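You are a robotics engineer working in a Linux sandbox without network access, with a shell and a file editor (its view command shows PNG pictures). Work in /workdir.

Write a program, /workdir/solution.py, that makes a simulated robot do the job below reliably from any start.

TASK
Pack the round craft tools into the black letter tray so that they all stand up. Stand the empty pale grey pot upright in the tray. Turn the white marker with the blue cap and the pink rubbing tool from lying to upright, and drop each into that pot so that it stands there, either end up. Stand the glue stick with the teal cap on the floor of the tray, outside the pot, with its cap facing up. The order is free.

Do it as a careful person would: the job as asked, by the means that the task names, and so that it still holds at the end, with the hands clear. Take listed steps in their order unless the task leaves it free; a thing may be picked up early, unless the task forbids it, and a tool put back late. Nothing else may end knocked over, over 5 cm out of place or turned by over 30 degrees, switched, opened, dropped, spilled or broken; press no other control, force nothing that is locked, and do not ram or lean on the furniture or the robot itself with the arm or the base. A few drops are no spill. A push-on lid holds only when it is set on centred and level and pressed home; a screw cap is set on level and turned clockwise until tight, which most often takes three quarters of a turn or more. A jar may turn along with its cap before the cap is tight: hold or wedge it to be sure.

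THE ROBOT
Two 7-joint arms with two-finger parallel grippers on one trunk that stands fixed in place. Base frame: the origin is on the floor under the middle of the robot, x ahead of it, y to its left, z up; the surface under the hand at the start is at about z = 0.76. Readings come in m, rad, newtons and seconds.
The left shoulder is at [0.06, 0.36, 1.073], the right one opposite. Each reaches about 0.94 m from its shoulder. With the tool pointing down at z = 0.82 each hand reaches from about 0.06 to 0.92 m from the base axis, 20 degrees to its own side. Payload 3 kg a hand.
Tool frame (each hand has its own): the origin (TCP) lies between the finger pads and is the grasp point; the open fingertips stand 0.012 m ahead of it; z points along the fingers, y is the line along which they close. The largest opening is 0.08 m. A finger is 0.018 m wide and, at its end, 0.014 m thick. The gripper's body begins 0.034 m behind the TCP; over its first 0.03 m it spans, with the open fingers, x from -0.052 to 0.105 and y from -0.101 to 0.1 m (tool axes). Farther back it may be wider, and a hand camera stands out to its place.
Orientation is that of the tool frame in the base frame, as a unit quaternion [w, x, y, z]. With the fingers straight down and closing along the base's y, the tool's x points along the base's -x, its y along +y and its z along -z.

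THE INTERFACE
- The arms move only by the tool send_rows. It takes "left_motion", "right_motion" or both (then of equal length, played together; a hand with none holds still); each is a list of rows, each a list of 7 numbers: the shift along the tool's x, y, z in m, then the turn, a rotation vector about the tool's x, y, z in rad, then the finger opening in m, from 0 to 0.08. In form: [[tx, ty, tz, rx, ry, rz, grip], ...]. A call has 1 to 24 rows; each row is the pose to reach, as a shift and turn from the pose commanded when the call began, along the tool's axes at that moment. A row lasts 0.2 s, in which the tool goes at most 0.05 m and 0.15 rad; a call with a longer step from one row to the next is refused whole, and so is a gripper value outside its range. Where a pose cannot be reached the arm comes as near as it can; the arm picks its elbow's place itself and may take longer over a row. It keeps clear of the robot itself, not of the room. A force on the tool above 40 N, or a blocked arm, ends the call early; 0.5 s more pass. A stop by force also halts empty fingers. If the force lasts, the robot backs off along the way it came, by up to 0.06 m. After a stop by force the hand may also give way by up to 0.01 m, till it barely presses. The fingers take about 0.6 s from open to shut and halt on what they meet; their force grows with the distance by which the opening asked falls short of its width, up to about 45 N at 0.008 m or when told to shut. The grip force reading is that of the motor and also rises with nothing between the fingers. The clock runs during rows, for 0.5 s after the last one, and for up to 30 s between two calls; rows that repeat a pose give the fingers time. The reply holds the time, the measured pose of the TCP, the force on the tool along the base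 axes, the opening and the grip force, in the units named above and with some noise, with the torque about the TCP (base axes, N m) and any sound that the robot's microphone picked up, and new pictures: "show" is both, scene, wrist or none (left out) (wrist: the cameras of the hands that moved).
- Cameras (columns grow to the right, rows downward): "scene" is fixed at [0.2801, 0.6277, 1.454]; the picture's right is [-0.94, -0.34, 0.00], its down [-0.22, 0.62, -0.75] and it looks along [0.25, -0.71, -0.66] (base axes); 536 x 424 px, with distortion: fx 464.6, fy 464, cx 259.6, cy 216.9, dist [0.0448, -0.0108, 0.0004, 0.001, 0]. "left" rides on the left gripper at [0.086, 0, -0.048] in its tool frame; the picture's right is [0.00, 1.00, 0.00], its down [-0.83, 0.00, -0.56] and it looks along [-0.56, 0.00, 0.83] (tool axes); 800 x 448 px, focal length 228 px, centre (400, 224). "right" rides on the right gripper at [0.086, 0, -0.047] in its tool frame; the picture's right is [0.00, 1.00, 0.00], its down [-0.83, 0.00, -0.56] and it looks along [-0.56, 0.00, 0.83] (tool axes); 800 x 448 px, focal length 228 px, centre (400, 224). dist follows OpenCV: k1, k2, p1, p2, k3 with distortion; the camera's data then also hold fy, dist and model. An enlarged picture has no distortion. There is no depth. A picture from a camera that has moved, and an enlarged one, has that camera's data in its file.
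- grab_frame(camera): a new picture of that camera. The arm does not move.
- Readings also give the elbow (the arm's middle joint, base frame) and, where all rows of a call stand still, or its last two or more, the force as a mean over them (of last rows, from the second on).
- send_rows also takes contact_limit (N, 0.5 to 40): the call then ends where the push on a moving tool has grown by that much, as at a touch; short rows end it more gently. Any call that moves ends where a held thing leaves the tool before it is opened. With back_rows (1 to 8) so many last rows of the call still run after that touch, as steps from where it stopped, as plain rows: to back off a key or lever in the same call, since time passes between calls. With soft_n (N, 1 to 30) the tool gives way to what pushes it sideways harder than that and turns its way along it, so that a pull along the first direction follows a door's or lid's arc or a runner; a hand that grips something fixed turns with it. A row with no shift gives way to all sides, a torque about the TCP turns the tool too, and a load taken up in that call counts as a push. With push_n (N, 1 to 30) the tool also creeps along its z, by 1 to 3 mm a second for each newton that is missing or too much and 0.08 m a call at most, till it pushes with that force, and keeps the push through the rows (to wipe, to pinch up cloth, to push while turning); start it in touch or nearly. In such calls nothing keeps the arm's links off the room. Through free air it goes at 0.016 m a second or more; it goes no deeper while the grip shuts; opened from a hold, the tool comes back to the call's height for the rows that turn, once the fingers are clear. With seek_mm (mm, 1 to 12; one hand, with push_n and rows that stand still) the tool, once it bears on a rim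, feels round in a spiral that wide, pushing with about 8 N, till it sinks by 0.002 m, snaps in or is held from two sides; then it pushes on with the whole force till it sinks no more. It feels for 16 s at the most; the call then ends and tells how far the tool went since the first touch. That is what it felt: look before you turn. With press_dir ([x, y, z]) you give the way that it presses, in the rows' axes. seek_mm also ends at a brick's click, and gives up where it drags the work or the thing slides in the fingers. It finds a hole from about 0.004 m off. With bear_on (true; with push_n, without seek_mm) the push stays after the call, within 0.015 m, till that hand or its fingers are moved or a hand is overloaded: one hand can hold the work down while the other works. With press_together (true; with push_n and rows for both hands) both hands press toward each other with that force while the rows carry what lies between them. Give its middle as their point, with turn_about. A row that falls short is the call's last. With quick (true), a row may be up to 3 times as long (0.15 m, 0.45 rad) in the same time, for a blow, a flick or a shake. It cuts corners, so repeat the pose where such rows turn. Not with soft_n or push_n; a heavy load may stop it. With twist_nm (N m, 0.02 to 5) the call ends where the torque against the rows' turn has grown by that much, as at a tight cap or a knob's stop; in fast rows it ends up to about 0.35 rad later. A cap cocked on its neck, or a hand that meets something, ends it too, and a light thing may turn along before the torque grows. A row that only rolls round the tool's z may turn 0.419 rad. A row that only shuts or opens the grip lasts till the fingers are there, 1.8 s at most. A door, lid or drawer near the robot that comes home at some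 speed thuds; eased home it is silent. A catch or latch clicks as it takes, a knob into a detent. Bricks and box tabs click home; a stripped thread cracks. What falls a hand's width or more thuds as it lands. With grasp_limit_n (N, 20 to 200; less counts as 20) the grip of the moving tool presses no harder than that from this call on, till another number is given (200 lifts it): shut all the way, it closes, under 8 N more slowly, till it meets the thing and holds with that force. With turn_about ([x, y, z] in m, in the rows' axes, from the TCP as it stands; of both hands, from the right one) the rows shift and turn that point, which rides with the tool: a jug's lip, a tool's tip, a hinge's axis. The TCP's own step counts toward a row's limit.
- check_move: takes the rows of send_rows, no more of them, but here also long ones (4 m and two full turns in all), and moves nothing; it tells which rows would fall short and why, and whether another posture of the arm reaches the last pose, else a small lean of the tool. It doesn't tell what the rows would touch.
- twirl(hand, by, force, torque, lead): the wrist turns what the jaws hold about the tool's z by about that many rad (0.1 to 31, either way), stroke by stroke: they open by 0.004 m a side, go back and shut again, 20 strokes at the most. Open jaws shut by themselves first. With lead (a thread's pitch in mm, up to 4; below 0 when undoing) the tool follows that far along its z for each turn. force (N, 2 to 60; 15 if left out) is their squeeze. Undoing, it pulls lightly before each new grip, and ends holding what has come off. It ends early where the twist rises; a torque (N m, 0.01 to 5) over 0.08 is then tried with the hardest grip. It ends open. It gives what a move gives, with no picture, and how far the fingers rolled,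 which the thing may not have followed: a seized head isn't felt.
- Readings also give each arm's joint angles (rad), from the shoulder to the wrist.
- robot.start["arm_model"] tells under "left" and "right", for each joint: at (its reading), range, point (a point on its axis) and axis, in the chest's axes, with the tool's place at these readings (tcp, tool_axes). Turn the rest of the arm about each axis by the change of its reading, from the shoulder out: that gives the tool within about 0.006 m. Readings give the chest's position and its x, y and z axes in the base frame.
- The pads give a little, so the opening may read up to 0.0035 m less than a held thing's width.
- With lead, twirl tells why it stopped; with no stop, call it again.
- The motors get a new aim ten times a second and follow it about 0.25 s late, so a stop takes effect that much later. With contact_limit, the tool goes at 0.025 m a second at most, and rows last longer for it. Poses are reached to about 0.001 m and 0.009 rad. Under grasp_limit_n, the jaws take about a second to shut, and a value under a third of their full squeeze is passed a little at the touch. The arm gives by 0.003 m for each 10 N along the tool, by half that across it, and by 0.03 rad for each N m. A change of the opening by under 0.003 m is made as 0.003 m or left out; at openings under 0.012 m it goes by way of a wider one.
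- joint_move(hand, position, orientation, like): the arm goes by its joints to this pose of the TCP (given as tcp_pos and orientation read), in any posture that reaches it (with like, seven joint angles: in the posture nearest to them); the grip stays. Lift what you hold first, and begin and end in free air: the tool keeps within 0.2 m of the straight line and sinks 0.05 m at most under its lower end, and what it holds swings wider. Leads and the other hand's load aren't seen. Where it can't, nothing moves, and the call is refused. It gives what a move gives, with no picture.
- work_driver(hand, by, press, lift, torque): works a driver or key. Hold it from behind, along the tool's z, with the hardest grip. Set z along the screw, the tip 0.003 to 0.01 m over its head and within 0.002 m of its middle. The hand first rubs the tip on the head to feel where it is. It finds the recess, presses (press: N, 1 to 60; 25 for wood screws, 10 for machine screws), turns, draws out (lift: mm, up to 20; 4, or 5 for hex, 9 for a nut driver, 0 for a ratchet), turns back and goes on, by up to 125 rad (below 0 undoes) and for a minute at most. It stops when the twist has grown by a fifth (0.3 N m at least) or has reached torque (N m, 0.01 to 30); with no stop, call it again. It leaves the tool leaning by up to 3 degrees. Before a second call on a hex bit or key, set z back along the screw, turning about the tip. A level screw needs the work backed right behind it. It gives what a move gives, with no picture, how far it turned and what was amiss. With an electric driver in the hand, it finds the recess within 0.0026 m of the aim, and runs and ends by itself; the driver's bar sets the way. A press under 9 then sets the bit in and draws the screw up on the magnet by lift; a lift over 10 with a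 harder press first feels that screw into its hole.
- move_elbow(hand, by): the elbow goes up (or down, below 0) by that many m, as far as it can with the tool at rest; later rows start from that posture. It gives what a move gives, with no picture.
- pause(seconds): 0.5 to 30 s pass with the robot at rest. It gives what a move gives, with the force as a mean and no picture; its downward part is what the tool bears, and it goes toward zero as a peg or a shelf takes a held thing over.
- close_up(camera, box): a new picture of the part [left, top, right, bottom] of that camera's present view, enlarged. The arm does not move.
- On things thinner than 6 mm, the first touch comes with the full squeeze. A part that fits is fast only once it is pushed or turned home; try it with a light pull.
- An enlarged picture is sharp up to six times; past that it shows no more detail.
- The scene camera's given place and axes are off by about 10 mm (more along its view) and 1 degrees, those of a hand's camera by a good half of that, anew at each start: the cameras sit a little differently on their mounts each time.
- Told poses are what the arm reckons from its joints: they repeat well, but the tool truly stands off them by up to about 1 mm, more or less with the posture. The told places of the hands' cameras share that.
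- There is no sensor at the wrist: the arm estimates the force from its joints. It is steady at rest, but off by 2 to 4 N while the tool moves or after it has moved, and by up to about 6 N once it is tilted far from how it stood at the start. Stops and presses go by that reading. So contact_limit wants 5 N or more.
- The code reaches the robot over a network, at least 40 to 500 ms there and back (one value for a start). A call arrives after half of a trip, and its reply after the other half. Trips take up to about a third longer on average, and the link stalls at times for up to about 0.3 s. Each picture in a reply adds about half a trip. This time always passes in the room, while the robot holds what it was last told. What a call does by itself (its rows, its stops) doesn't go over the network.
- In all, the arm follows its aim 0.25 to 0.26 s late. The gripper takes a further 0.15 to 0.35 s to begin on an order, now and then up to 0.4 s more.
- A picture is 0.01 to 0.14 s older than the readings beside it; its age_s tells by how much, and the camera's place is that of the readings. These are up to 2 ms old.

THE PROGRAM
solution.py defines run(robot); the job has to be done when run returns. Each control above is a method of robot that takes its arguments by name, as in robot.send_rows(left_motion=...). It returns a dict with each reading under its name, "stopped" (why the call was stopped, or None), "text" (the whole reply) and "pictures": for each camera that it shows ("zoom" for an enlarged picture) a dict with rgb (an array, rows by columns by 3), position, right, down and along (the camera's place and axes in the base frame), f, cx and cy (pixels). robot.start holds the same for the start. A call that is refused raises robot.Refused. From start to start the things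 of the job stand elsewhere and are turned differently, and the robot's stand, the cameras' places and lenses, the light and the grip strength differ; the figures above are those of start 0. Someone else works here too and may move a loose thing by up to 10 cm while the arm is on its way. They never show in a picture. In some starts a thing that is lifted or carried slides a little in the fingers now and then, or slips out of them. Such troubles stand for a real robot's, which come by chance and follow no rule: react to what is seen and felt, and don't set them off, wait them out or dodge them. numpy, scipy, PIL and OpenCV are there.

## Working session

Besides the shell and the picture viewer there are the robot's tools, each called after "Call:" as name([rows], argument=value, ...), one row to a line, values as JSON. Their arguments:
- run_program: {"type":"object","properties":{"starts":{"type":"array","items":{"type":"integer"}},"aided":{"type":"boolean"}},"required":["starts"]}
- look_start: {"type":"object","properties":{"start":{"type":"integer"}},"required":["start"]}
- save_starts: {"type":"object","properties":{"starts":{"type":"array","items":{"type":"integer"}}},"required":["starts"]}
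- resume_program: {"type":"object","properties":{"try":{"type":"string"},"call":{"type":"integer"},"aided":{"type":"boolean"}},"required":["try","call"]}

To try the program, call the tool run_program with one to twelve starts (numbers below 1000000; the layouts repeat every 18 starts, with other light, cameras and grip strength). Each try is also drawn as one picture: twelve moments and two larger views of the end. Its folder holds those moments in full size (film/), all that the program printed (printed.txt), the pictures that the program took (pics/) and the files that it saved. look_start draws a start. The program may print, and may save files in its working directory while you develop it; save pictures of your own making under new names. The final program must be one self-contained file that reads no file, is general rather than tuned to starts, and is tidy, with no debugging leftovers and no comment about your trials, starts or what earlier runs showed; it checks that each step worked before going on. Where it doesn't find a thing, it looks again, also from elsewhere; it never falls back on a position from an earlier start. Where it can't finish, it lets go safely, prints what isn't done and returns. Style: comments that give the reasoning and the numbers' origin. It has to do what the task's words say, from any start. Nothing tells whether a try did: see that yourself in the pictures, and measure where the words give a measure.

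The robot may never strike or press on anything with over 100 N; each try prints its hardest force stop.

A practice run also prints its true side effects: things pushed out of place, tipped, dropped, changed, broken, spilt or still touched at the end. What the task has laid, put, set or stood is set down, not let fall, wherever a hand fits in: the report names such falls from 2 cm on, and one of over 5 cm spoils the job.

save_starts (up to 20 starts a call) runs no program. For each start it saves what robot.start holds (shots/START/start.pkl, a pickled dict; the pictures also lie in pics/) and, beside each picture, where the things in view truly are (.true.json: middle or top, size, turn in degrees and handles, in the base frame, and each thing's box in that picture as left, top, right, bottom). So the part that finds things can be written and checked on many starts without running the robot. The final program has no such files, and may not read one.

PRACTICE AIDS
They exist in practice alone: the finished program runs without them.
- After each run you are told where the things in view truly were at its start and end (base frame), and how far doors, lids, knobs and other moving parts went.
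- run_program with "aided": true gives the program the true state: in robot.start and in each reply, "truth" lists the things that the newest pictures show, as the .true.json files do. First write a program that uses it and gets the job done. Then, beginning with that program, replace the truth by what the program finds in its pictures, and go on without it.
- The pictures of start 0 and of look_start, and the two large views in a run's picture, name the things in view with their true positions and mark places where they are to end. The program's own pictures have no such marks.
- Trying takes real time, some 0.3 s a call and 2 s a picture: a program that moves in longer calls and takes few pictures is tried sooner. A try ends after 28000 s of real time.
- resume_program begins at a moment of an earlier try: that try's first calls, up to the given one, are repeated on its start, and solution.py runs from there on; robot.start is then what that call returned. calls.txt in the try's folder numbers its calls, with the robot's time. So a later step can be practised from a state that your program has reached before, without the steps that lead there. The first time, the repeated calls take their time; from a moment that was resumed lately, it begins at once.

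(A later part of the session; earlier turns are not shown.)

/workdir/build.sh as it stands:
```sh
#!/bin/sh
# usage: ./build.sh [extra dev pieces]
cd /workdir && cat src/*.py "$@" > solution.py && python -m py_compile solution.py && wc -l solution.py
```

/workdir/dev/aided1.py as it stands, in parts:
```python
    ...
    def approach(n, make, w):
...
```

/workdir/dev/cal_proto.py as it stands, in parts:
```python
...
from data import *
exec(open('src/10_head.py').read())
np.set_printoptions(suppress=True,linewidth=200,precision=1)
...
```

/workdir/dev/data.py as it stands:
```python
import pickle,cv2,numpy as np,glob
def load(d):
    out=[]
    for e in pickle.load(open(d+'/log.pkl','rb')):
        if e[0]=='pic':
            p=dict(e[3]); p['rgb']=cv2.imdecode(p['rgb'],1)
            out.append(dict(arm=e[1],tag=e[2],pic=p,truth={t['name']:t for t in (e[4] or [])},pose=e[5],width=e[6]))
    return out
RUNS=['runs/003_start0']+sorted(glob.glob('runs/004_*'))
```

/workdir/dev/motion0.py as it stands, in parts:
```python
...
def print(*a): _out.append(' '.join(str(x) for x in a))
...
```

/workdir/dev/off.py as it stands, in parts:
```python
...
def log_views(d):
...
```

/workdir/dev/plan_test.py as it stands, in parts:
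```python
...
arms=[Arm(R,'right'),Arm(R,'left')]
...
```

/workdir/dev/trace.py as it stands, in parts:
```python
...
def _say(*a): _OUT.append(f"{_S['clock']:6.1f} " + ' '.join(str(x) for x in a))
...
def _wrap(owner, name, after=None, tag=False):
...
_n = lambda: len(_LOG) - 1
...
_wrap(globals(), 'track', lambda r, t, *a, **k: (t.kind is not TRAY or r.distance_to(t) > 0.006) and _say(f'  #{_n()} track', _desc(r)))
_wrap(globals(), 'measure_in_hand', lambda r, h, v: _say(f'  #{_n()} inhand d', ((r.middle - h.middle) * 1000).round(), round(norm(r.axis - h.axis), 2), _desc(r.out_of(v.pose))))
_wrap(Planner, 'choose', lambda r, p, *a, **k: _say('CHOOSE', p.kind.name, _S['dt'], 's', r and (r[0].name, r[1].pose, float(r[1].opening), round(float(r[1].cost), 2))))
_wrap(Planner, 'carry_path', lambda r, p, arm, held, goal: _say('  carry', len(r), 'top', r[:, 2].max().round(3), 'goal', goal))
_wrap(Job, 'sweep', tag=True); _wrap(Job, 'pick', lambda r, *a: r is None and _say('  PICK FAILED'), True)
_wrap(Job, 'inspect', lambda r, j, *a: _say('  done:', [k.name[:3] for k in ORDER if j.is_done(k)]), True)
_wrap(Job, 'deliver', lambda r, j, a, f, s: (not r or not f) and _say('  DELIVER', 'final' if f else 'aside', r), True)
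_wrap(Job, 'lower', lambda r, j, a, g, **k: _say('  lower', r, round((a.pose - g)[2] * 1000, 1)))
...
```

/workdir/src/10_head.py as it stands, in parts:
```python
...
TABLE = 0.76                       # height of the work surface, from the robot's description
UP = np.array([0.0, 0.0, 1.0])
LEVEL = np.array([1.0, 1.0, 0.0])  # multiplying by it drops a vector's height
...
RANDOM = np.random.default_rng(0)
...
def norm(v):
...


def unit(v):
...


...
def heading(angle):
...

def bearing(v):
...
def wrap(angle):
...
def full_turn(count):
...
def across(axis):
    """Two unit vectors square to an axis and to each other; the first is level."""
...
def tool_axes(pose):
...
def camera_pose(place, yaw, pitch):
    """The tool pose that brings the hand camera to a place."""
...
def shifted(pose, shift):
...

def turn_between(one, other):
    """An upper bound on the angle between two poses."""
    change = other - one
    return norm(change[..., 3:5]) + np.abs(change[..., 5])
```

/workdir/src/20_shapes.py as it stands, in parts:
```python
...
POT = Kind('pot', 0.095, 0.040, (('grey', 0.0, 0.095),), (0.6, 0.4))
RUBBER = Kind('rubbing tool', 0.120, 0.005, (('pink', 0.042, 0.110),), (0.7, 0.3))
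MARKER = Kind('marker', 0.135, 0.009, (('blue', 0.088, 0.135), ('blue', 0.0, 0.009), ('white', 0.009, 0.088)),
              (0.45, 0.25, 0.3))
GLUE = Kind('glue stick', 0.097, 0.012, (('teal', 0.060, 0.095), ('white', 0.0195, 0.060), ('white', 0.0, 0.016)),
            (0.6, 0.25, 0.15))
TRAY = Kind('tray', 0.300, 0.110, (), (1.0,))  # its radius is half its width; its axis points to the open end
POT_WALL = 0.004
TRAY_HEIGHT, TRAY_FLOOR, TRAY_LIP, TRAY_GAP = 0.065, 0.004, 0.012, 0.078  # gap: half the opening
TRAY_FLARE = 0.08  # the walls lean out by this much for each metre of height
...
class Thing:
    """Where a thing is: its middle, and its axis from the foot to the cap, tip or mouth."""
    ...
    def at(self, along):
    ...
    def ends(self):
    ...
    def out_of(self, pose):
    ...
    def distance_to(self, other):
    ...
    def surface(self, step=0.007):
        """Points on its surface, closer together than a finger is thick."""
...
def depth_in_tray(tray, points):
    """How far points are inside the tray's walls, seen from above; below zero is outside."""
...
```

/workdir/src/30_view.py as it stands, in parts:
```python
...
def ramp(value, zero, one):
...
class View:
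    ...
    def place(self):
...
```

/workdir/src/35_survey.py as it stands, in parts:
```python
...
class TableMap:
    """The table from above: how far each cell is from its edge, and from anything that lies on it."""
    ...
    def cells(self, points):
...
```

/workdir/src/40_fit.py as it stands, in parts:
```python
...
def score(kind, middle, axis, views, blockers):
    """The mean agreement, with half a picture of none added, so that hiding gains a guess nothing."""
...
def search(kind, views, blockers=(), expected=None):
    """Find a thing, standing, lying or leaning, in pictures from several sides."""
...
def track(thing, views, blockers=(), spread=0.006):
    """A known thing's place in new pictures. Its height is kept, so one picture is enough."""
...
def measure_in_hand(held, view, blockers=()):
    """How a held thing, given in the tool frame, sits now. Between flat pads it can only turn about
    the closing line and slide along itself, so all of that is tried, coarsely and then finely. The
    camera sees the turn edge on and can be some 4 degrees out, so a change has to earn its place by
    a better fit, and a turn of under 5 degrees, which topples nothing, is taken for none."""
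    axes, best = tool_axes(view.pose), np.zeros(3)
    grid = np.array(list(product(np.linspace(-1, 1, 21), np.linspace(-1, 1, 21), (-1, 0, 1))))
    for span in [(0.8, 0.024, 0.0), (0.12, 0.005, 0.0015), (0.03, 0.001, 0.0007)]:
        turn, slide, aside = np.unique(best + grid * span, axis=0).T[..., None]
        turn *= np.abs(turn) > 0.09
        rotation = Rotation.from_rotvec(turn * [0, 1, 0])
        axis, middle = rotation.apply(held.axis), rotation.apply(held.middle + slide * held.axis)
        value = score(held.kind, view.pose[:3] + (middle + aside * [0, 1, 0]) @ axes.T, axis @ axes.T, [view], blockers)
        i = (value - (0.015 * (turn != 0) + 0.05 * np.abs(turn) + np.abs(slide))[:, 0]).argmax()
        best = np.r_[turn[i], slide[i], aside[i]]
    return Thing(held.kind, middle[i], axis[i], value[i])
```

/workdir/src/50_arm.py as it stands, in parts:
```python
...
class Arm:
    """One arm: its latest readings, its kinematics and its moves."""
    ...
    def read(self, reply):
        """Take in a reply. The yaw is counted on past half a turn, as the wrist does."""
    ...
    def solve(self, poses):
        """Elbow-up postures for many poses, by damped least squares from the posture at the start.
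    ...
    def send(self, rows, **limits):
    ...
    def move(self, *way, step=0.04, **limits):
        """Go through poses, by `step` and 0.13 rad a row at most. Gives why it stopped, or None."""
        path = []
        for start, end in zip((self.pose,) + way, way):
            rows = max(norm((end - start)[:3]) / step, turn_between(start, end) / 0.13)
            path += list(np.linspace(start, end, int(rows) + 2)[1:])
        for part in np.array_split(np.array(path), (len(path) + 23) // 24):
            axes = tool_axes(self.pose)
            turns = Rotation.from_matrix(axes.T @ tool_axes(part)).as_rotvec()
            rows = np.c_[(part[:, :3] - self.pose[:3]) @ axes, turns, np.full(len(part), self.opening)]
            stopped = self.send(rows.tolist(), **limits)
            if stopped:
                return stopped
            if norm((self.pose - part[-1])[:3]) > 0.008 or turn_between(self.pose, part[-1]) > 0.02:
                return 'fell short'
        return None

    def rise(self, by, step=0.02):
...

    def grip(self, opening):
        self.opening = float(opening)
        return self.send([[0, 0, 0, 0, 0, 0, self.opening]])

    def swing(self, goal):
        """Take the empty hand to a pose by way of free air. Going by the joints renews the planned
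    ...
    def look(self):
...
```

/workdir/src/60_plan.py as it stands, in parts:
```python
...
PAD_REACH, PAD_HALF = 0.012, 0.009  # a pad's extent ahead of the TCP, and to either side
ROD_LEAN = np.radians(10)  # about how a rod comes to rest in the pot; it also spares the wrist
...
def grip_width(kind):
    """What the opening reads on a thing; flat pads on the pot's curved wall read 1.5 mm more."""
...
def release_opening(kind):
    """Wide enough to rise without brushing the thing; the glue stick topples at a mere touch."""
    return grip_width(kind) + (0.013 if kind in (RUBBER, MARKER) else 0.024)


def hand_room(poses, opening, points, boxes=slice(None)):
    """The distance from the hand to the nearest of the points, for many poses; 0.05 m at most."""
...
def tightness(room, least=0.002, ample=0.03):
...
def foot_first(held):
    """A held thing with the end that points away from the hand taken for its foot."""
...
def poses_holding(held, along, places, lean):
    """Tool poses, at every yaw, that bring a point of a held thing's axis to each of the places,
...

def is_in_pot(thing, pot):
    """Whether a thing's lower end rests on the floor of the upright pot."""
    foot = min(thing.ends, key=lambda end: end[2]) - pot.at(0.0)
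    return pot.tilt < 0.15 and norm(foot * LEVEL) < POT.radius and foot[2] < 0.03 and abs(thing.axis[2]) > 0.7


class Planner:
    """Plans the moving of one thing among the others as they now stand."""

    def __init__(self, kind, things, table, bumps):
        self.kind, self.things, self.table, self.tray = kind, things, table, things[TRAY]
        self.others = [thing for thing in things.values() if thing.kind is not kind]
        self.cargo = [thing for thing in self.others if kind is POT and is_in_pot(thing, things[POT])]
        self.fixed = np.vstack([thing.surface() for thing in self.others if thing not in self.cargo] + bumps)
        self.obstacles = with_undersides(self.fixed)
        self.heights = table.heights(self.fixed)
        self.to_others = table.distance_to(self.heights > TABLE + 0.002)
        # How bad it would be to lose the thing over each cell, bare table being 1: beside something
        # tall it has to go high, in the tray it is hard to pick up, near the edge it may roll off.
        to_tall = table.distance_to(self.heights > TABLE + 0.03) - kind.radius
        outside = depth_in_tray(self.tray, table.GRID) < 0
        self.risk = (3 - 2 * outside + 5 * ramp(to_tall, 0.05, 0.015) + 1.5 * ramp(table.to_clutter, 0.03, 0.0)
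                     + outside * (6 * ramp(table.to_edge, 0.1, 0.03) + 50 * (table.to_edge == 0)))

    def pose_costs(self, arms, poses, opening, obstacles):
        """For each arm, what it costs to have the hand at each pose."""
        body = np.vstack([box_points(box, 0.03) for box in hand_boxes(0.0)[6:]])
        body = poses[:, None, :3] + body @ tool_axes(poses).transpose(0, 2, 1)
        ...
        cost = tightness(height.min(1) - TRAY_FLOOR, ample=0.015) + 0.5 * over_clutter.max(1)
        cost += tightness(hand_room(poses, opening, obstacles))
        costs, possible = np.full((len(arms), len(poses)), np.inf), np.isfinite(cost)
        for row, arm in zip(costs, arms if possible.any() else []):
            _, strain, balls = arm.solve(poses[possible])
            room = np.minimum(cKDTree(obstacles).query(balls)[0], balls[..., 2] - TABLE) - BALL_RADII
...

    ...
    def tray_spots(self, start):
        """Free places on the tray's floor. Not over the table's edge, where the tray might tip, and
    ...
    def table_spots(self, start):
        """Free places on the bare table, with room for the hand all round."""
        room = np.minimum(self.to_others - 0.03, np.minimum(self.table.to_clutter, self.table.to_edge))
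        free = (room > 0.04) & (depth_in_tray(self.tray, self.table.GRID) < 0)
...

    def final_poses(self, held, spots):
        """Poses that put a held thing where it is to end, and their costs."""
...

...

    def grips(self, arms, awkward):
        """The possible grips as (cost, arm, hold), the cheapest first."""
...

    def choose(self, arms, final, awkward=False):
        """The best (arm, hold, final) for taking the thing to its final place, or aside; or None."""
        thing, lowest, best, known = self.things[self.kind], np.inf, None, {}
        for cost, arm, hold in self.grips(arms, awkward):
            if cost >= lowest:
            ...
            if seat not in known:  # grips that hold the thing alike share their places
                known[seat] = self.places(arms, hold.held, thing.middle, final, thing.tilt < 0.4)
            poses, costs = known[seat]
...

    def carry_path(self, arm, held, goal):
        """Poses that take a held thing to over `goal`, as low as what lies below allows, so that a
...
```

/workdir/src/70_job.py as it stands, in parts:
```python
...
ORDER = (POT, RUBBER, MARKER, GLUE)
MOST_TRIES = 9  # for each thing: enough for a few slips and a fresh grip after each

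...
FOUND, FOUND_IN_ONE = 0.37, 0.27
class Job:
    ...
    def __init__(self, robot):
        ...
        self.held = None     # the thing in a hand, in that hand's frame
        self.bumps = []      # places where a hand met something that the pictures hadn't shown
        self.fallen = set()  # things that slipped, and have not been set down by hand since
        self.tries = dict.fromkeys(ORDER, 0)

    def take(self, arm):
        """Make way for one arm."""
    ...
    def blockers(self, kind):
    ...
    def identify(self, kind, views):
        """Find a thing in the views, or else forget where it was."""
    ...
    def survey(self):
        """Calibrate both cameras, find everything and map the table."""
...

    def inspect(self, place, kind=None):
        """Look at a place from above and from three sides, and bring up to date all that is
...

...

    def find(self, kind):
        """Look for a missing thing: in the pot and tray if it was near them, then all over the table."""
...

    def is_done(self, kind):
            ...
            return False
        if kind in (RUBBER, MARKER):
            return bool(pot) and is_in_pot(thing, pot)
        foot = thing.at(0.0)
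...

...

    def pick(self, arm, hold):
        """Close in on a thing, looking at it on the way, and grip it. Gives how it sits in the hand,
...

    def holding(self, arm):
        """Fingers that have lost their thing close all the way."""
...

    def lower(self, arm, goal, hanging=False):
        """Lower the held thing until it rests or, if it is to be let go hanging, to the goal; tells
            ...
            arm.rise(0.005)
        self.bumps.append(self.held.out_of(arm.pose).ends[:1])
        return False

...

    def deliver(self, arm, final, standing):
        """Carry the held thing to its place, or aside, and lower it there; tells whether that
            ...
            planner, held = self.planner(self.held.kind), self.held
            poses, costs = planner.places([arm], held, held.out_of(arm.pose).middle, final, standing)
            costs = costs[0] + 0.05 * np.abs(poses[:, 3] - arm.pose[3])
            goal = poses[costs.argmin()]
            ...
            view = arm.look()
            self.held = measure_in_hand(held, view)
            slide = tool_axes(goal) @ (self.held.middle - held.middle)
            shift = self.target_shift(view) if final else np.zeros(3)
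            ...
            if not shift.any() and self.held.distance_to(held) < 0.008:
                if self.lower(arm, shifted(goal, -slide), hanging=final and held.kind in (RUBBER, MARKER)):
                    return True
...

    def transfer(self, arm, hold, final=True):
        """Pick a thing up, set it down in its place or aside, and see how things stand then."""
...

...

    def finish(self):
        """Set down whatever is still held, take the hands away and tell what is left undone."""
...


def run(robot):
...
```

View /tmp/a.png

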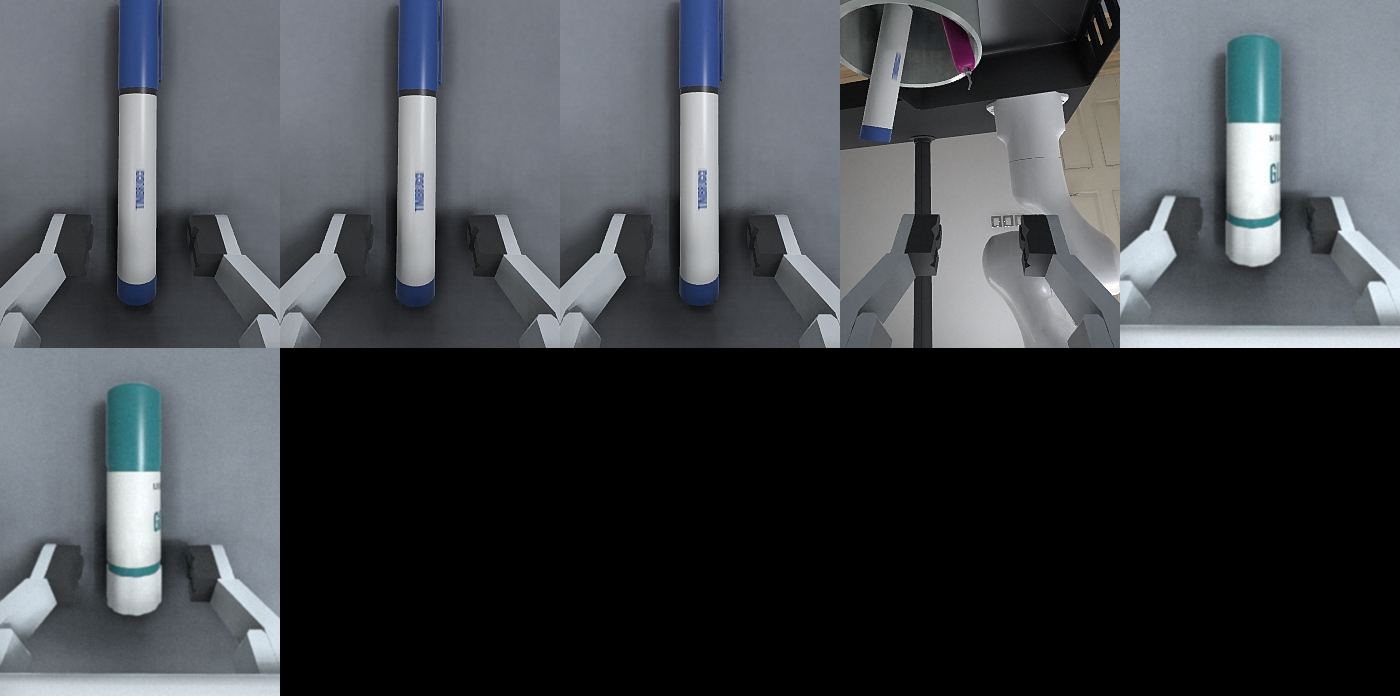

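```bash
cd /workdir && cat > /tmp/ed.py <<'E'
def sub(path, *pairs):
    s=open('/workdir/'+path).read()
    for a,b in zip(pairs[::2],pairs[1::2]):
        assert s.count(a)==1,(path,s.count(a),a)
        s=s.replace(a,b)
    open('/workdir/'+path,'w').write(s)
def between(path,a,b,new):
    s=open('/workdir/'+path).read()
    assert s.count(a)==1,(path,s.count(a),a)
    i=s.index(a); j=s.index(b,i) if b else len(s)
    open('/workdir/'+path,'w').write(s[:i]+new+s[j:])
E
cp /tmp/ed.py dev/ed.py && python - <<'E'
exec(open('dev/ed.py').read())
sub('src/10_head.py',"-1)\n\n\n\ndef turn_between","-1)\n\n\ndef turn_between")
sub('src/40_fit.py',"0.05 * np.abs(turn) + np.abs(slide)","0.05 * np.abs(turn) + 2 * np.abs(slide)")
sub('src/50_arm.py',"part[-1]) > 0.02:","part[-1]) > 0.05:")
between('src/60_plan.py',"def is_in_pot","class Planner",'''def is_in_pot(thing, pot):
    """Whether a thing stands down in the upright pot. Little of it shows there, hence the margins."""
    return (pot.tilt < 0.15 and norm((thing.middle - pot.middle) * LEVEL) < POT.radius
            and thing.ends[:, 2].min() < pot.at(0.04)[2] and abs(thing.axis[2]) > 0.7)


''')
sub('src/60_plan.py',
"""    def __init__(self, kind, things, table, bumps):
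        self.kind, self.things, self.table, self.tray = kind, things, table, things[TRAY]""",
"""    def __init__(self, kind, things, table, failed):
        self.kind, self.things, self.table, self.tray, self.failed = kind, things, table, things[TRAY], failed""",
"if thing not in self.cargo] + bumps)","if thing not in self.cargo])",
"""        cost += tightness(hand_room(poses, opening, obstacles))
""","""        cost += tightness(hand_room(poses, opening, obstacles))
        for pose in self.failed:
            cost += ramp(norm((poses - pose)[:, :3]) + 0.03 * turn_between(pose, poses), 0.04, 0.0)
""",
"""        room = np.minimum(self.to_others - 0.03, np.minimum(self.table.to_clutter, self.table.to_edge))""",
"""        room = np.minimum(self.to_others - 0.09, np.minimum(self.table.to_clutter, self.table.to_edge))""",
"self.places(arms, hold.held, thing.middle, final, thing.tilt < 0.4)","self.places(arms, hold.held, thing.middle, final)")
between('src/60_plan.py',"    def final_poses","    def grips",'''    def pot_poses(self, held):
        """Poses that hold a rod in the pot, and their costs. It is let go 8 mm over the floor, or as
        much higher as keeps the TCP over the rim. From the floor's middle it will lean the least."""
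        held, pot = foot_first(held), self.things[POT]
        gripped_at = self.kind.length / 2 - held.middle @ held.axis
        height = max(POT_WALL + 0.008, POT.length + 0.003 - gripped_at)
        feet = np.vstack([np.zeros(3), 0.008 * heading(full_turn(6)), 0.016 * heading(full_turn(8))])
        poses, foot = poses_holding(held, 0.0, pot.at(height) + feet, ROD_LEAN)
        spine = poses[:, None, :3] + held.at(np.linspace(0, POT.length - height, 9)) @ tool_axes(poses).transpose(0, 2, 1)
        to_wall = POT.radius - POT_WALL - self.kind.radius - norm((spine - pot.middle) * LEVEL).max(1)
        costs = 0.5 * tightness(to_wall, 0.002, 0.012) + 20 * norm(feet)[foot] + (np.inf if height > 0.035 else 0)
        for other in self.others:  # the foot should get down past the other rod
            if other.kind is not POT and is_in_pot(other, pot):
                way_down = spine[:, :1] + np.linspace(0, 0.12, 9)[:, None] * UP
                gap = cKDTree(other.surface()).query(np.hstack([spine, way_down]))[0].min(1) - self.kind.radius
                costs += ramp(gap, 0.012, -0.005)
        return poses, costs

    def tray_poses(self, held, start):
        """Poses that stand a held thing in the tray, and their costs."""
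        spots, costs = self.tray_spots(start)
        poses, spot = poses_holding(held, 0.0, spots, 0.0)
        return poses, costs[spot]

    def aside_poses(self, held, start):
        """Poses that put a held thing on the table, to be gripped anew, and their costs. If it can't
        be stood, it lies pointing ahead: handy for either arm, and it won't roll toward the edge."""
        spots, costs = self.table_spots(start)
        lying, spot = poses_holding(foot_first(held), held.kind.length / 2, spots + held.kind.radius * UP, np.pi / 2)
        lying_costs = costs[spot] + 0.4 * (1 - (tool_axes(lying) @ held.axis)[:, 0])
        if self.kind in RODS:
            return lying, lying_costs
        return np.vstack([poses_holding(held, 0.0, spots, 0.0)[0], lying]), np.r_[costs[spot], lying_costs + 1]

    def places(self, arms, held, start, final):
        """Poses at which to let a held thing go, and what each costs each arm."""
        if not final:
            poses, costs = self.aside_poses(held, start)
        else:
            poses, costs = self.pot_poses(held) if self.kind in RODS else self.tray_poses(held, start)
        fit = np.isfinite(costs) & (np.abs(poses[:, 4]) < 1.05)  # steeper, the wrist would come down to the table
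        if not fit.any():
            return np.zeros((1, 6)), np.full((len(arms), 1), np.inf)
        return poses[fit], costs[fit] + self.pose_costs(arms, poses[fit], release_opening(self.kind), self.obstacles)

''')
sub('src/60_plan.py',"kind in (RUBBER, MARKER) else","kind in RODS else",
"    def carry_path(self",'''    def nudge(self, arms):
        """For a lying thing that no grip gets at: (arm, pose, stroke, on top) with which the shut
        fingertips move it toward free space; or None. They push it from behind or, if there is no
        room for that, roll it from on top. It then goes half as far as they do, back along their
        ends, so that stroke is short."""
        thing, radius = self.things[self.kind], self.kind.radius
        spine = thing.at(np.linspace(0, self.kind.length, 7))
        free = np.minimum(self.to_others, 0.11) - 0.1 * (depth_in_tray(self.tray, self.table.GRID) < 0) * (
            self.table.to_edge < 0.06)
        styles = [(radius + PAD_HALF + 0.004, 0.007, gain, gain + 0.004) for gain in (0.02, 0.04, 0.06)]
        styles += [(gain - 0.008, radius + PAD_REACH + 0.002, gain, 2 * gain) for gain in (0.005, 0.008, 0.011, 0.014)]
        ways = []
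        for (behind, height, gain, travel), way in product(styles, across(thing.axis)[0] * [[1], [-1]]):
            before, after = (free[self.table.cells(spine + step * way)] for step in (0, max(gain, 0.02)))
            if abs(thing.axis[2]) > 0.7 or after.mean() < before.mean() + 0.005 or after.min() < min(radius, before.min()):
                continue
            for share, turn, pitch in product((0.4, 0.55, 0.7), (0, np.pi, -np.pi, 2 * np.pi, -2 * np.pi), (0, 0.3, -0.3)):
                pose = np.r_[thing.at(share * self.kind.length) - behind * way + height * UP, bearing(way) + turn, pitch, 0]
                cost = 3 * abs(pitch) + abs(share - 0.55) - 2 * np.log(gain * (after - before).mean() / max(gain, 0.02))
                ways.append((cost, pose, travel * way, behind < radius))
        if not ways:
            return None
        own_costs, poses, strokes, on_top = (np.array(column) for column in zip(*ways))
        costs = own_costs + sum(self.pose_costs(arms, shifted(poses, share * strokes), 0.0, self.obstacles) / 3
                                for share in (0.0, 0.5, 1.0))
        arm, best = np.unravel_index(costs.argmin(), costs.shape)
        return (arms[arm], poses[best], strokes[best], on_top[best]) if np.isfinite(costs.min()) else None

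    def carry_path(self''')
sub('src/20_shapes.py',"POT_WALL = 0.004\n","RODS = (RUBBER, MARKER)\nPOT_WALL = 0.004\n")

J='src/70_job.py'
sub(J,"MOST_TRIES = 9  # for each thing: enough for a few slips and a fresh grip after each",
"MOST_TRIES = 20  # for each thing: enough for many slips, with a nudge or a fresh grip after each",
"        self.bumps = []      # places where a hand met something that the pictures hadn't shown\n",
"        self.failed = []     # poses at which a hand had no success, such as by an unseen obstacle\n        self.urgent = None   # a thing for whose sake others have been cleared away\n")
between(J,"    def inspect(self","    def find(self",'''    def viewpoints(self, place):
        """An arm, and poses within its reach from which it sees a place from three sides, never quite
        the same ones, and from above. The middle of the picture's free part lies 0.35 rad ahead of
        the fingers' direction."""
        ring = np.vstack([0.11 * heading(RANDOM.uniform(0, np.pi) + full_turn(3)), np.zeros(3)])
        options = []
        for arm, turn, back in product(self.arms, (0.0, 1.2, -1.2), (0.0, 0.05, -0.05, 0.1, 0.16)):
            ahead = bearing(place - arm.shoulder)
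            poses = np.array([camera_pose(place * LEVEL + offset + (TABLE + 0.3) * UP, ahead + turn,
                                          0.35 + offset @ heading(ahead + turn) / 0.35)
                              for offset in ring - back * heading(ahead)])
            options.append((arm.solve(poses)[1].max() + 10 * abs(back) + 0.1 * abs(turn)
                            + 0.5 * norm(place - arm.pose[:3]), arm, poses))
        return min(options, key=lambda option: option[0])[1:]

    def inspect(self, place, kind=None):
        """Look at a place, and bring up to date all that is missing or should be in sight there, and
        in any case the thing `kind`. What stands in the pot shows only from nearly above."""
        arm, poses = self.viewpoints(place)
        views = []
        for pose in poses:
            if not views or arm.move(pose):
                self.take(arm).swing(pose)
            views.append(arm.look())
            arm.opening = 0.08
        self.follow_tray(views)
        for other in ORDER:
            known, sight = self.things.get(other), 0.08 if other in RODS and self.is_done(other) else 0.2
            if other is kind or not known or norm((known.middle - place) * LEVEL) < sight:
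                self.identify(other, views)

    def follow_tray(self, views):
        """Notice if the tray was moved. A slightly better fit is only glare or a cut-off view."""
        tray = self.things[TRAY]
        now = track(tray, views, spread=0.06)
        to_beat = max(FOUND_IN_ONE, score(TRAY, tray.middle, tray.axis, views, ())[0] + 0.1)
        if now.score > to_beat and now.distance_to(tray) > 0.012:
            self.things[TRAY] = now

''')
sub(J,"        if kind in (RUBBER, MARKER):\n            return bool(pot)","        if kind in RODS:\n            return bool(pot)")
between(J,"    def pick(self","    def holding(self",'''    def approach(self, arm, kind, pose, opening):
        """Close in on a thing from above, looking at it on the way. Gives the pose as corrected by the
        looks, or None if the thing isn't where it was or something is in the way."""
        if abs(self.take(arm).width - opening) > 0.003:
            arm.grip(opening)
        arm.opening = float(opening)
        if arm.swing(shifted(pose, 0.11 * UP)):
            self.failed.append(pose)
            return None
        # Each look is followed by a step down: to where the tips are still over a standing thing,
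        # then nearly all the way. The last look comes just before the fingers get there.
        for height, step, limit in [(0.04, 0.02, 10), (0.006, 0.005, 8), (0.0, 0.0015, 6)]:
            was = self.things[kind]
            now = track(was, [arm.look()], self.blockers(kind))
            if now.score < FOUND_IN_ONE or norm(now.middle - was.middle) > 0.012:
                return None
            turn = wrap(bearing(now.axis) - bearing(was.axis)) * (abs(was.axis[2]) < 0.7)
            lever = Rotation.from_rotvec(turn * UP).apply(pose[:3] - was.middle)
            pose, self.things[kind] = np.r_[now.middle + lever, pose[3] + turn, pose[4:]], now
            over = shifted(pose, UP * (arm.pose[2] - pose[2]))
            if arm.move(over, shifted(pose, height * UP), step=step, contact_limit=limit):
                if arm.pose[2] > pose[2] + 0.005:
                    self.failed.append(pose)
                    return None
                arm.rise(0.0015)  # the tips touch the table: they must be free to move
                break
        return pose

    def pick(self, arm, hold):
        """Grip a thing. Gives how it sits in the hand, or None if the fingers didn't get it."""
        kind = hold.held.kind
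        pose = self.approach(arm, kind, hold.pose, hold.opening)
        if pose is None:
            return None
        arm.grip(0.0)
        if arm.width < 0.0025 or abs(arm.width - grip_width(kind)) > 0.005:
            self.failed.append(pose)
            arm.grip(hold.opening)
            return None
        missed_by = (pose - arm.pose)[:3] @ tool_axes(pose) * [1, 0, 1]
        return Thing(kind, hold.held.middle + missed_by, hold.held.axis)

''')
sub(J,"        self.bumps.append(self.held.out_of(arm.pose).ends[:1])\n","        self.failed.append(goal)\n",
"def deliver(self, arm, final, standing):","def deliver(self, arm, final):",
".middle, final, standing)\n",".middle, final)\n",
"measure_in_hand(held, view)\n","measure_in_hand(held, view, self.blockers(held.kind))\n",
"held.kind in (RUBBER, MARKER)):","held.kind in RODS):")
between(J,"    def transfer(self","    def finish(self",'''    def transfer(self, arm, hold, final):
        """Pick a thing up, set it down in its place or aside, and see how things stand then."""
        kind = hold.held.kind
        self.held = self.pick(arm, hold)
        if self.held:
            source = arm.pose
            arm.rise(0.03, step=0.01)
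            if self.holding(arm):
                self.held = measure_in_hand(self.held, arm.look(), self.blockers(kind))
            placed = (final and self.deliver(arm, True)) or self.deliver(arm, False)
            if not placed and self.holding(arm):  # nowhere else will do: back where it came from
                arm.move(*self.planner(kind).carry_path(arm, self.held, source), step=0.035)
                self.lower(arm, source)
            if placed and kind is self.urgent:
                self.urgent = None
            self.fallen = self.fallen - {kind} if self.holding(arm) else self.fallen | {kind}
            self.things[kind], self.held = self.held.out_of(arm.pose), None
            arm.grip(release_opening(kind))
        arm.rise(0.05, step=0.012)
        self.inspect(self.things[kind].middle, kind)

    def planner(self, kind):
        return Planner(kind, self.things, self.table, self.failed)

    def make_room(self, kind):
        """Free a thing that no grip gets at: nudge it into the open, or else clear its neighbour away."""
        thing, nudge = self.things[kind], self.planner(kind).nudge(self.arms)
        if nudge:
            arm, pose, stroke, on_top = nudge
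            if self.approach(arm, kind, pose, 0.0) is not None:
                arm.stroke(stroke, pressing=on_top)
            arm.rise(0.05, step=0.012)
            return self.inspect(thing.middle + stroke / 2, kind)
        neighbours = [other for other in self.things.values() if other.kind not in (kind, TRAY)
                      and not (other.kind in RODS and self.is_done(other.kind))]
        for other in sorted(neighbours, key=lambda other: norm(other.middle - thing.middle)):
            choice = norm(other.middle - thing.middle) < 0.2 and self.planner(other.kind).choose(self.arms, False)
            if choice:
                self.urgent = kind
                return self.transfer(*choice)
        self.tries[kind] += 5
        return self.inspect(thing.middle, kind)

    def advance(self, todo):
        """Do one step: pack the first thing that can go straight to its place. If none can, look
        for the first one, or get it out to where it can be gripped properly."""
        for kind in todo:
            ready = kind in self.things and not (kind in RODS and not self.is_done(POT) and self.tries[POT] < MOST_TRIES)
            choice = ready and self.planner(kind).choose(self.arms, final=True)
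            if choice:
                self.tries[kind] += 1
                return self.transfer(*choice)
            if kind not in self.things or depth_in_tray(self.things[TRAY], self.things[kind].middle) > 0:
                break  # packing others first would only crowd the tray
        else:
            kind = todo[0]
        self.tries[kind] += 1
        if kind not in self.things:
            self.find(kind)
            self.tries[kind] += 0 if kind in self.things else 6
            return None
        choice = self.planner(kind).choose(self.arms, final=False)
        return self.transfer(*choice) if choice else self.make_room(kind)

    def todo(self):
        pot_stands = POT in self.things and self.things[POT].tilt < 0.1
        todo = [kind for kind in ORDER if not self.is_done(kind) and self.tries[kind] < MOST_TRIES
                and (pot_stands or kind not in RODS)]
        return [self.urgent] if self.urgent in todo else todo

    def pack(self):
        if not self.survey():
            return
        while self.todo():
            self.advance(self.todo())
            if not self.todo() and POT in self.things:  # a last look, into the pot
                self.inspect(self.things[POT].middle)

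''')
sub('src/60_plan.py',"def choose(self, arms, final, awkward=False):","def choose(self, arms, final):","self.grips(arms, awkward):","self.grips(arms, awkward=not final):")
sub('dev/trace.py',"lambda r, h, v: _say(f'  #{_n()} inhand","lambda r, h, v, *a: _say(f'  #{_n()} inhand",
"_wrap(Job, 'pick', lambda r, *a: r is None and _say('  PICK FAILED'), True)","_wrap(Job, 'approach', tag=True); _wrap(Job, 'pick', lambda r, *a: r is None and _say('  PICK FAILED'))\n_wrap(Planner, 'nudge', lambda r, p, *a: _say('NUDGE', p.kind.name, r and (r[0].name, *r[1:])))",
"lambda r, j, a, f, s:","lambda r, j, a, f:",
"_say('CHOOSE', p.kind.name,","_say('CHOOSE' if k.get('final') else 'ASIDE', p.kind.name,")
sub('src/50_arm.py',"    def grip(self, opening):",'''    def stroke(self, shift, pressing):
        """Draw the fingertips slowly along the table. Pressing, they first get a second to bear down
        with 6 N, which is safely more than the force reading's error."""
        if not pressing:
            return self.move(shifted(self.pose, shift), step=0.004, contact_limit=8)
        shares = np.r_[np.zeros(6), np.linspace(0, 1, 12)]
        return self.send([[*share * shift @ tool_axes(self.pose), 0, 0, 0, self.opening] for share in shares],
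                         push_n=6, press_dir=(-UP @ tool_axes(self.pose)).tolist())

    def grip(self, opening):''')
E
./build.sh dev/trace.py; cat dev/plan_test.py
```

```text
1515 solution.py
import sys,glob,pickle,time,json
for f in sorted(glob.glob('src/*.py')): exec(compile(open(f).read(),f,'exec'))
np.set_printoptions(suppress=True,linewidth=200,precision=2)
sys.path.insert(0,'dev'); from data import load
class R: start=pickle.load(open('shots/0/start.pkl','rb'))
arms=[Arm(R,'right'),Arm(R,'left')]
CAL=pickle.load(open('dev/CAL.pkl','rb')); ims=[]
for d in sorted(glob.glob('runs/005*')):
    D=load(d); V=[]
    for arm in ['right','left']:
        c=Camera(); W=[View(e['pic'],c,e['pose'],e['width']) for e in D[:10] if e['arm']==arm]; calibrate(c,W); V+=W
    T={k:search(k,V) for k in (TRAY,)+ORDER}; m=TableMap(V,list(T.values()))
    im=None; print(d)
    for k in ORDER:
        t0=time.time(); P=Planner(k,T,m,[]); arm,h=P.choose(arms); t1=time.time()
        if im is None: im=cv2.resize(np.dstack([np.clip(255-P.risk*20,0,255)*(P.heights<TABLE+.002)]*3).astype(np.uint8),None,fx=3,fy=3,interpolation=0)
        arm.pose=shifted(h.pose,.03*UP); arm.width=grip_width(k)
        poses,costs=P.places([arm],h.held,T[k].middle,True,True); costs=costs[0]+.05*np.abs(poses[:,3]-arm.pose[3]); g=poses[costs.argmin()]
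        path=P.carry_path(arm,h.held,g); T[k]=h.held.out_of(g)
        print(' ',k.name[:3],arm.name[0],h.pose,round(h.cost,2),g,round(costs.min(),2),len(path),round(t1-t0,1),round(time.time()-t1,1))
        for p in path:
            t=h.held.out_of(p); i,j=m.cells(t.middle); cv2.circle(im,(int(j*3),int(i*3)),int(1+underside(k,t.middle,t.axis)*40),{POT:(0,200,200),RUBBER:(255,0,255),MARKER:(255,0,0),GLUE:(0,160,0)}[k],1)
    ims.append(im[40:460,90:840])
cv2.imwrite('/tmp/a.png',cv2.resize(np.vstack([np.hstack(ims[i:i+2]) for i in range(0,8,2)]),None,fx=.8,fy=.8,interpolation=cv2.INTER_AREA))
```

```bash
cd /workdir && python - <<'E'
exec(open('dev/ed.py').read())
sub('src/60_plan.py',"""        free = np.minimum(self.to_others, 0.11) - 0.1 * (depth_in_tray(self.tray, self.table.GRID) < 0) * (
            self.table.to_edge < 0.06)
""","""        to_drop = np.where(depth_in_tray(self.tray, self.table.GRID) < 0, self.table.to_edge, np.inf)
        free = np.minimum(self.to_others, to_drop).clip(max=0.11)  # half the hand's length is all it takes
""")
E
cat > dev/rescue_test.py <<'E'
exec(open('dev/off.py').read())
for f in sorted(glob.glob('src/[5-7]*.py')): exec(compile(open(f).read(),f,'exec'))
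import os,collections
np.set_printoptions(precision=2)
class R: start=pickle.load(open('shots/0/start.pkl','rb'))
arms=[Arm(R,'right'),Arm(R,'left')]
KK={k.name:k for k in (TRAY,)+ORDER}
if not os.path.exists('/tmp/worlds.pkl'):
    W=[]
    for d in sorted(glob.glob('runs/006*')):
        V=[v for v in log_views(d) if v.tag=='sweep'][:10]
        T={k:search(k,V) for k in (TRAY,)+ORDER}; m=TableMap(V,list(T.values()))
        W.append(({k.name:(t.middle,t.axis) for k,t in T.items()},m.__dict__))
    pickle.dump(W,open('/tmp/worlds.pkl','wb'))
rng=np.random.default_rng(int(sys.argv[2]) if len(sys.argv)>2 else 0); C=collections.Counter(); ims=[]
for T0,md in pickle.load(open('/tmp/worlds.pkl','rb')):
    m=TableMap.__new__(TableMap); m.__dict__.update(md)
    T0={KK[n]:Thing(KK[n],*v) for n,v in T0.items()}; tray=T0[TRAY]; side=across(tray.axis)[0]
    P=Planner(POT,T0,m,[]); pot=Thing(POT,P.tray_spots(T0[POT].middle)[0][0]+UP*.0475,UP)
    for n in range(int(sys.argv[1])):
        k=[RUBBER,MARKER,GLUE,POT][n%4]
        while True:
            T={TRAY:tray}
            if k is not POT: T[POT]=pot
            if k in (MARKER,GLUE): a=unit(UP+.33*heading(rng.uniform(0,7))); T[RUBBER]=Thing(RUBBER,pot.at(.004)+a*.06,a)
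            if k is GLUE: a=unit(UP+.3*heading(rng.uniform(0,7))); T[MARKER]=Thing(MARKER,pot.at(.004)+a*.0675,a)
            mode=rng.choice(['free','side','end'],p=[.5,.35,.15]); u,v=rng.uniform(-.14,.14),rng.uniform(-.1,.1); ang=rng.uniform(0,7)
            if mode=='side': v=np.sign(v)*(.1025-k.radius); ang=rng.choice([0,np.pi])
            if mode=='end': u=np.sign(u)*(.1425-k.radius); ang=rng.choice([1,-1])*np.pi/2
            t=Thing(k,tray.middle+u*tray.axis+v*side+UP*(.004+k.radius),heading(bearing(tray.axis)+ang))
            if cKDTree(np.vstack([x.surface(.003) for x in T.values()])).query(t.at(np.linspace(0,k.length,30)))[0].min()>k.radius-.001 and depth_in_tray(tray,t.ends).min()>.008 and (k is POT or norm((t.middle-pot.middle)*LEVEL)>.04): break
        T[k]=t; seq=''; t0=time.time()
        for step in range(10):
            P=Planner(k,T,m,[])
            if 'P' not in seq and P.choose(arms,True): seq+='F'; break
            if P.choose(arms,False): seq+='A'; break
            nd=P.nudge(arms)
            if nd:
                seq+='r' if nd[3] else 'n'; T[k]=Thing(k,T[k].middle+(nd[2]/2 if nd[3] else nd[2]-.004*unit(nd[2])),t.axis); continue
            if k is not POT and 'P' not in seq and Planner(POT,T,m,[]).choose(arms,False):
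                seq+='P'; T={TRAY:tray,k:T[k]}; continue
            seq+='X'; break
        C[k.name[:3],mode[0],seq]+=1
        if seq[-1] not in 'FA': print(k.name,mode,seq,np.array([u,v,wrap(ang)]),'->',(T[k].middle-tray.middle)@np.array([tray.axis,side]).T,t.middle,round(time.time()-t0))
for k in ('rub','mar','glu','pot'): print(k,' '.join(f'{b}:{c}x{n}' for (a,b,c),n in sorted(C.items()) if a==k))
E
time python dev/rescue_test.py 12
```

```text
rubbing tool side PX [-0.06 -0.1   0.  ] -> [-0.06 -0.1 ] [ 0.6  -0.39  0.77] 3
rubbing tool end PX [-0.14  0.02  1.57] -> [-0.14  0.02] [ 0.47 -0.45  0.77] 3
rubbing tool side PX [0.  0.1 0. ] -> [0.  0.1] [ 0.42 -0.3   0.77] 3
rubbing tool side PX [-0.05 -0.1   0.  ] -> [-0.05 -0.1 ] [ 0.39 -0.23  0.77] 3
rubbing tool side PX [-0.05 -0.1  -3.14] -> [-0.05 -0.1 ] [ 0.39 -0.24  0.77] 3
rubbing tool side PX [-0.01  0.1  -3.14] -> [-0.01  0.1 ] [ 0.59 -0.27  0.77] 3
glue stick side rrPX [ 0.08 -0.09 -3.14] -> [ 0.08 -0.07] [ 0.4  -0.37  0.78] 7
rubbing tool end PX [-0.14  0.02  1.57] -> [-0.14  0.02] [ 0.47 -0.49  0.77] 3
rubbing tool side PX [-0.03 -0.1   0.  ] -> [-0.03 -0.1 ] [ 0.42 -0.42  0.77] 4
rubbing tool side PX [ 0.03 -0.1  -3.14] -> [ 0.03 -0.1 ] [ 0.48 -0.42  0.77] 3
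rubbing tool side PX [-0.05  0.1   0.  ] -> [-0.05  0.1 ] [ 0.4  -0.22  0.77] 3
rub e:PAx1 e:PXx2 f:PAx1 s:PXx8
mar e:PAx1 f:Ax1 s:PrrrnAx3 s:rrPrnAx3 s:rrrPnAx2 s:rrrPrAx1 s:rrrrPnAx1
glu e:PAx1 e:rrnAx1 f:Ax2 f:PAx2 s:PrrnAx2 s:rrPXx1 s:rrPrAx1 s:rrrAx1 s:rrrPrAx1
pot e:Ax2 f:Ax5 f:Fx1 s:Ax4
real	6m57.043s
user	6m46.442s
sys	0m0.981s
```

```bash
cd /workdir && python - <<'E'
exec(open('dev/ed.py').read())
between('src/60_plan.py',"    def nudge(self","    def carry_path",'''    def nudge(self, arms):
        """For a lying thing that no grip gets at: (arm, pose, stroke, on top) with which the shut
        fingertips move it toward free space; or None. They push it from behind or, with no room for
        that, roll it from on top. It then goes half as far as they do, back along their ends, so
        that stroke is short; only the rubbing tool, which can't roll, is dragged all the way."""
        thing, kind = self.things[self.kind], self.kind
        to_drop = np.where(depth_in_tray(self.tray, self.table.GRID) < 0, self.table.to_edge, np.inf)
        free = np.minimum(self.to_others, to_drop).clip(max=0.11)  # half the hand's length is all it takes
        # Each style: how far behind the axis and how high over it the tips start, the gain, the stroke.
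        styles = [(kind.radius + PAD_HALF + 0.004, 0.005 - min(kind.radius, 0.012), gain, gain + 0.004)
                  for gain in (0.02, 0.04, 0.06)]
        for behind in (-0.006, -0.003, 0.0, 0.003, 0.006):
            gain = behind + PAD_HALF - 0.001
            styles.append((behind, kind.radius + 0.002, gain, 0.035 if kind is RUBBER else 2 * gain))
        spine, ways = thing.at(np.linspace(0, kind.length, 7)), []
        for (behind, height, gain, stroke), way in product(styles, across(thing.axis)[0] * [[1], [-1]]):
            before, after = (free[self.table.cells(spine + step * way)] for step in (0, max(gain, 0.02)))
            slope = (after - before).mean() / max(gain, 0.02)
            if abs(thing.axis[2]) > 0.7 or slope < 0.25 or after.min() < min(kind.radius, before.min()) - 0.006:
                continue
            for share, turn, pitch in product((0.4, 0.55, 0.7), np.pi * np.arange(-2, 3), (0, 0.3, -0.3)):
                pose = np.r_[thing.at(share * kind.length) - behind * way + height * UP, bearing(way) + turn, pitch, 0]
                pose[:3] -= PAD_REACH * tool_axes(pose)[:, 2]
                ways.append((abs(pitch) + abs(share - 0.55) - 2 * np.log(gain * slope), pose, stroke * way,
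                             height > kind.radius))
        if not ways:
            return None
        own_costs, poses, strokes, on_top = (np.array(column) for column in zip(*ways))
        costs = own_costs + np.mean([self.pose_costs(arms, shifted(poses, share * strokes), 0.0, self.obstacles)
                                     for share in (0.0, 0.5, 1.0)], axis=0)
        arm, best = np.unravel_index(costs.argmin(), costs.shape)
        return (arms[arm], poses[best], strokes[best], on_top[best]) if np.isfinite(costs.min()) else None

''')
s=open('dev/rescue_test.py').read()
s=s.replace("            mode=rng.choice(['free','side','end'],p=[.5,.35,.15]); u","            u").replace("        while True:\n","        mode=rng.choice(['free','side','end'],p=[.55,.3,.15])\n        while True:\n")
open('dev/rescue_test.py','w').write(s)
E
cat > /tmp/prof.py <<'E'
import cProfile,pstats,sys
sys.argv=['x','2','5']
cProfile.run(open('dev/rescue_test.py').read(),'/tmp/prof'); pstats.Stats('/tmp/prof').sort_stats('cumtime').print_stats(14)
E
python /tmp/prof.py | tail -32 | cut -c1-130
```

```text
rub e:Ax1 f:Ax1 f:PAx1 s:PrrnAx1
mar f:Ax1 f:PAx1 s:PrrnAx1 s:rrPrnAx1
glu 
pot 
Thu Dec 24 05:10:01 2026    /tmp/prof

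         32326483 function calls (32309944 primitive calls) in 62.499 seconds

   Ordered by: cumulative time
   List reduced from 2571 to 14 due to restriction <14>

   ncalls  tottime  percall  cumtime  percall filename:lineno(function)
    527/1    0.018    0.000   62.566   62.566 {built-in method builtins.exec}
       38    0.042    0.001   49.105    1.292 src/60_plan.py:260(choose)
      307    0.701    0.002   35.913    0.117 src/60_plan.py:150(pose_costs)
       87    0.004    0.000   27.815    0.320 src/60_plan.py:233(places)
       38    0.132    0.003   21.232    0.559 src/60_plan.py:244(grips)
      485   10.735    0.022   19.513    0.040 src/60_plan.py:25(hand_room)
       91    0.016    0.000   17.561    0.193 src/60_plan.py:177(best_spots)
       87    0.004    0.000   17.383    0.200 src/60_plan.py:223(aside_poses)
       87    0.078    0.001   17.317    0.199 src/60_plan.py:192(table_spots)
      370    3.024    0.008   16.310    0.044 src/50_arm.py:42(solve)
  1735489    1.308    0.000   16.174    0.000 src/10_head.py:31(norm)
      182    0.367    0.002   13.078    0.072 src/60_plan.py:117(spread_out)
    95510    0.285    0.000   12.576    0.000 {built-in method builtins.all}
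```

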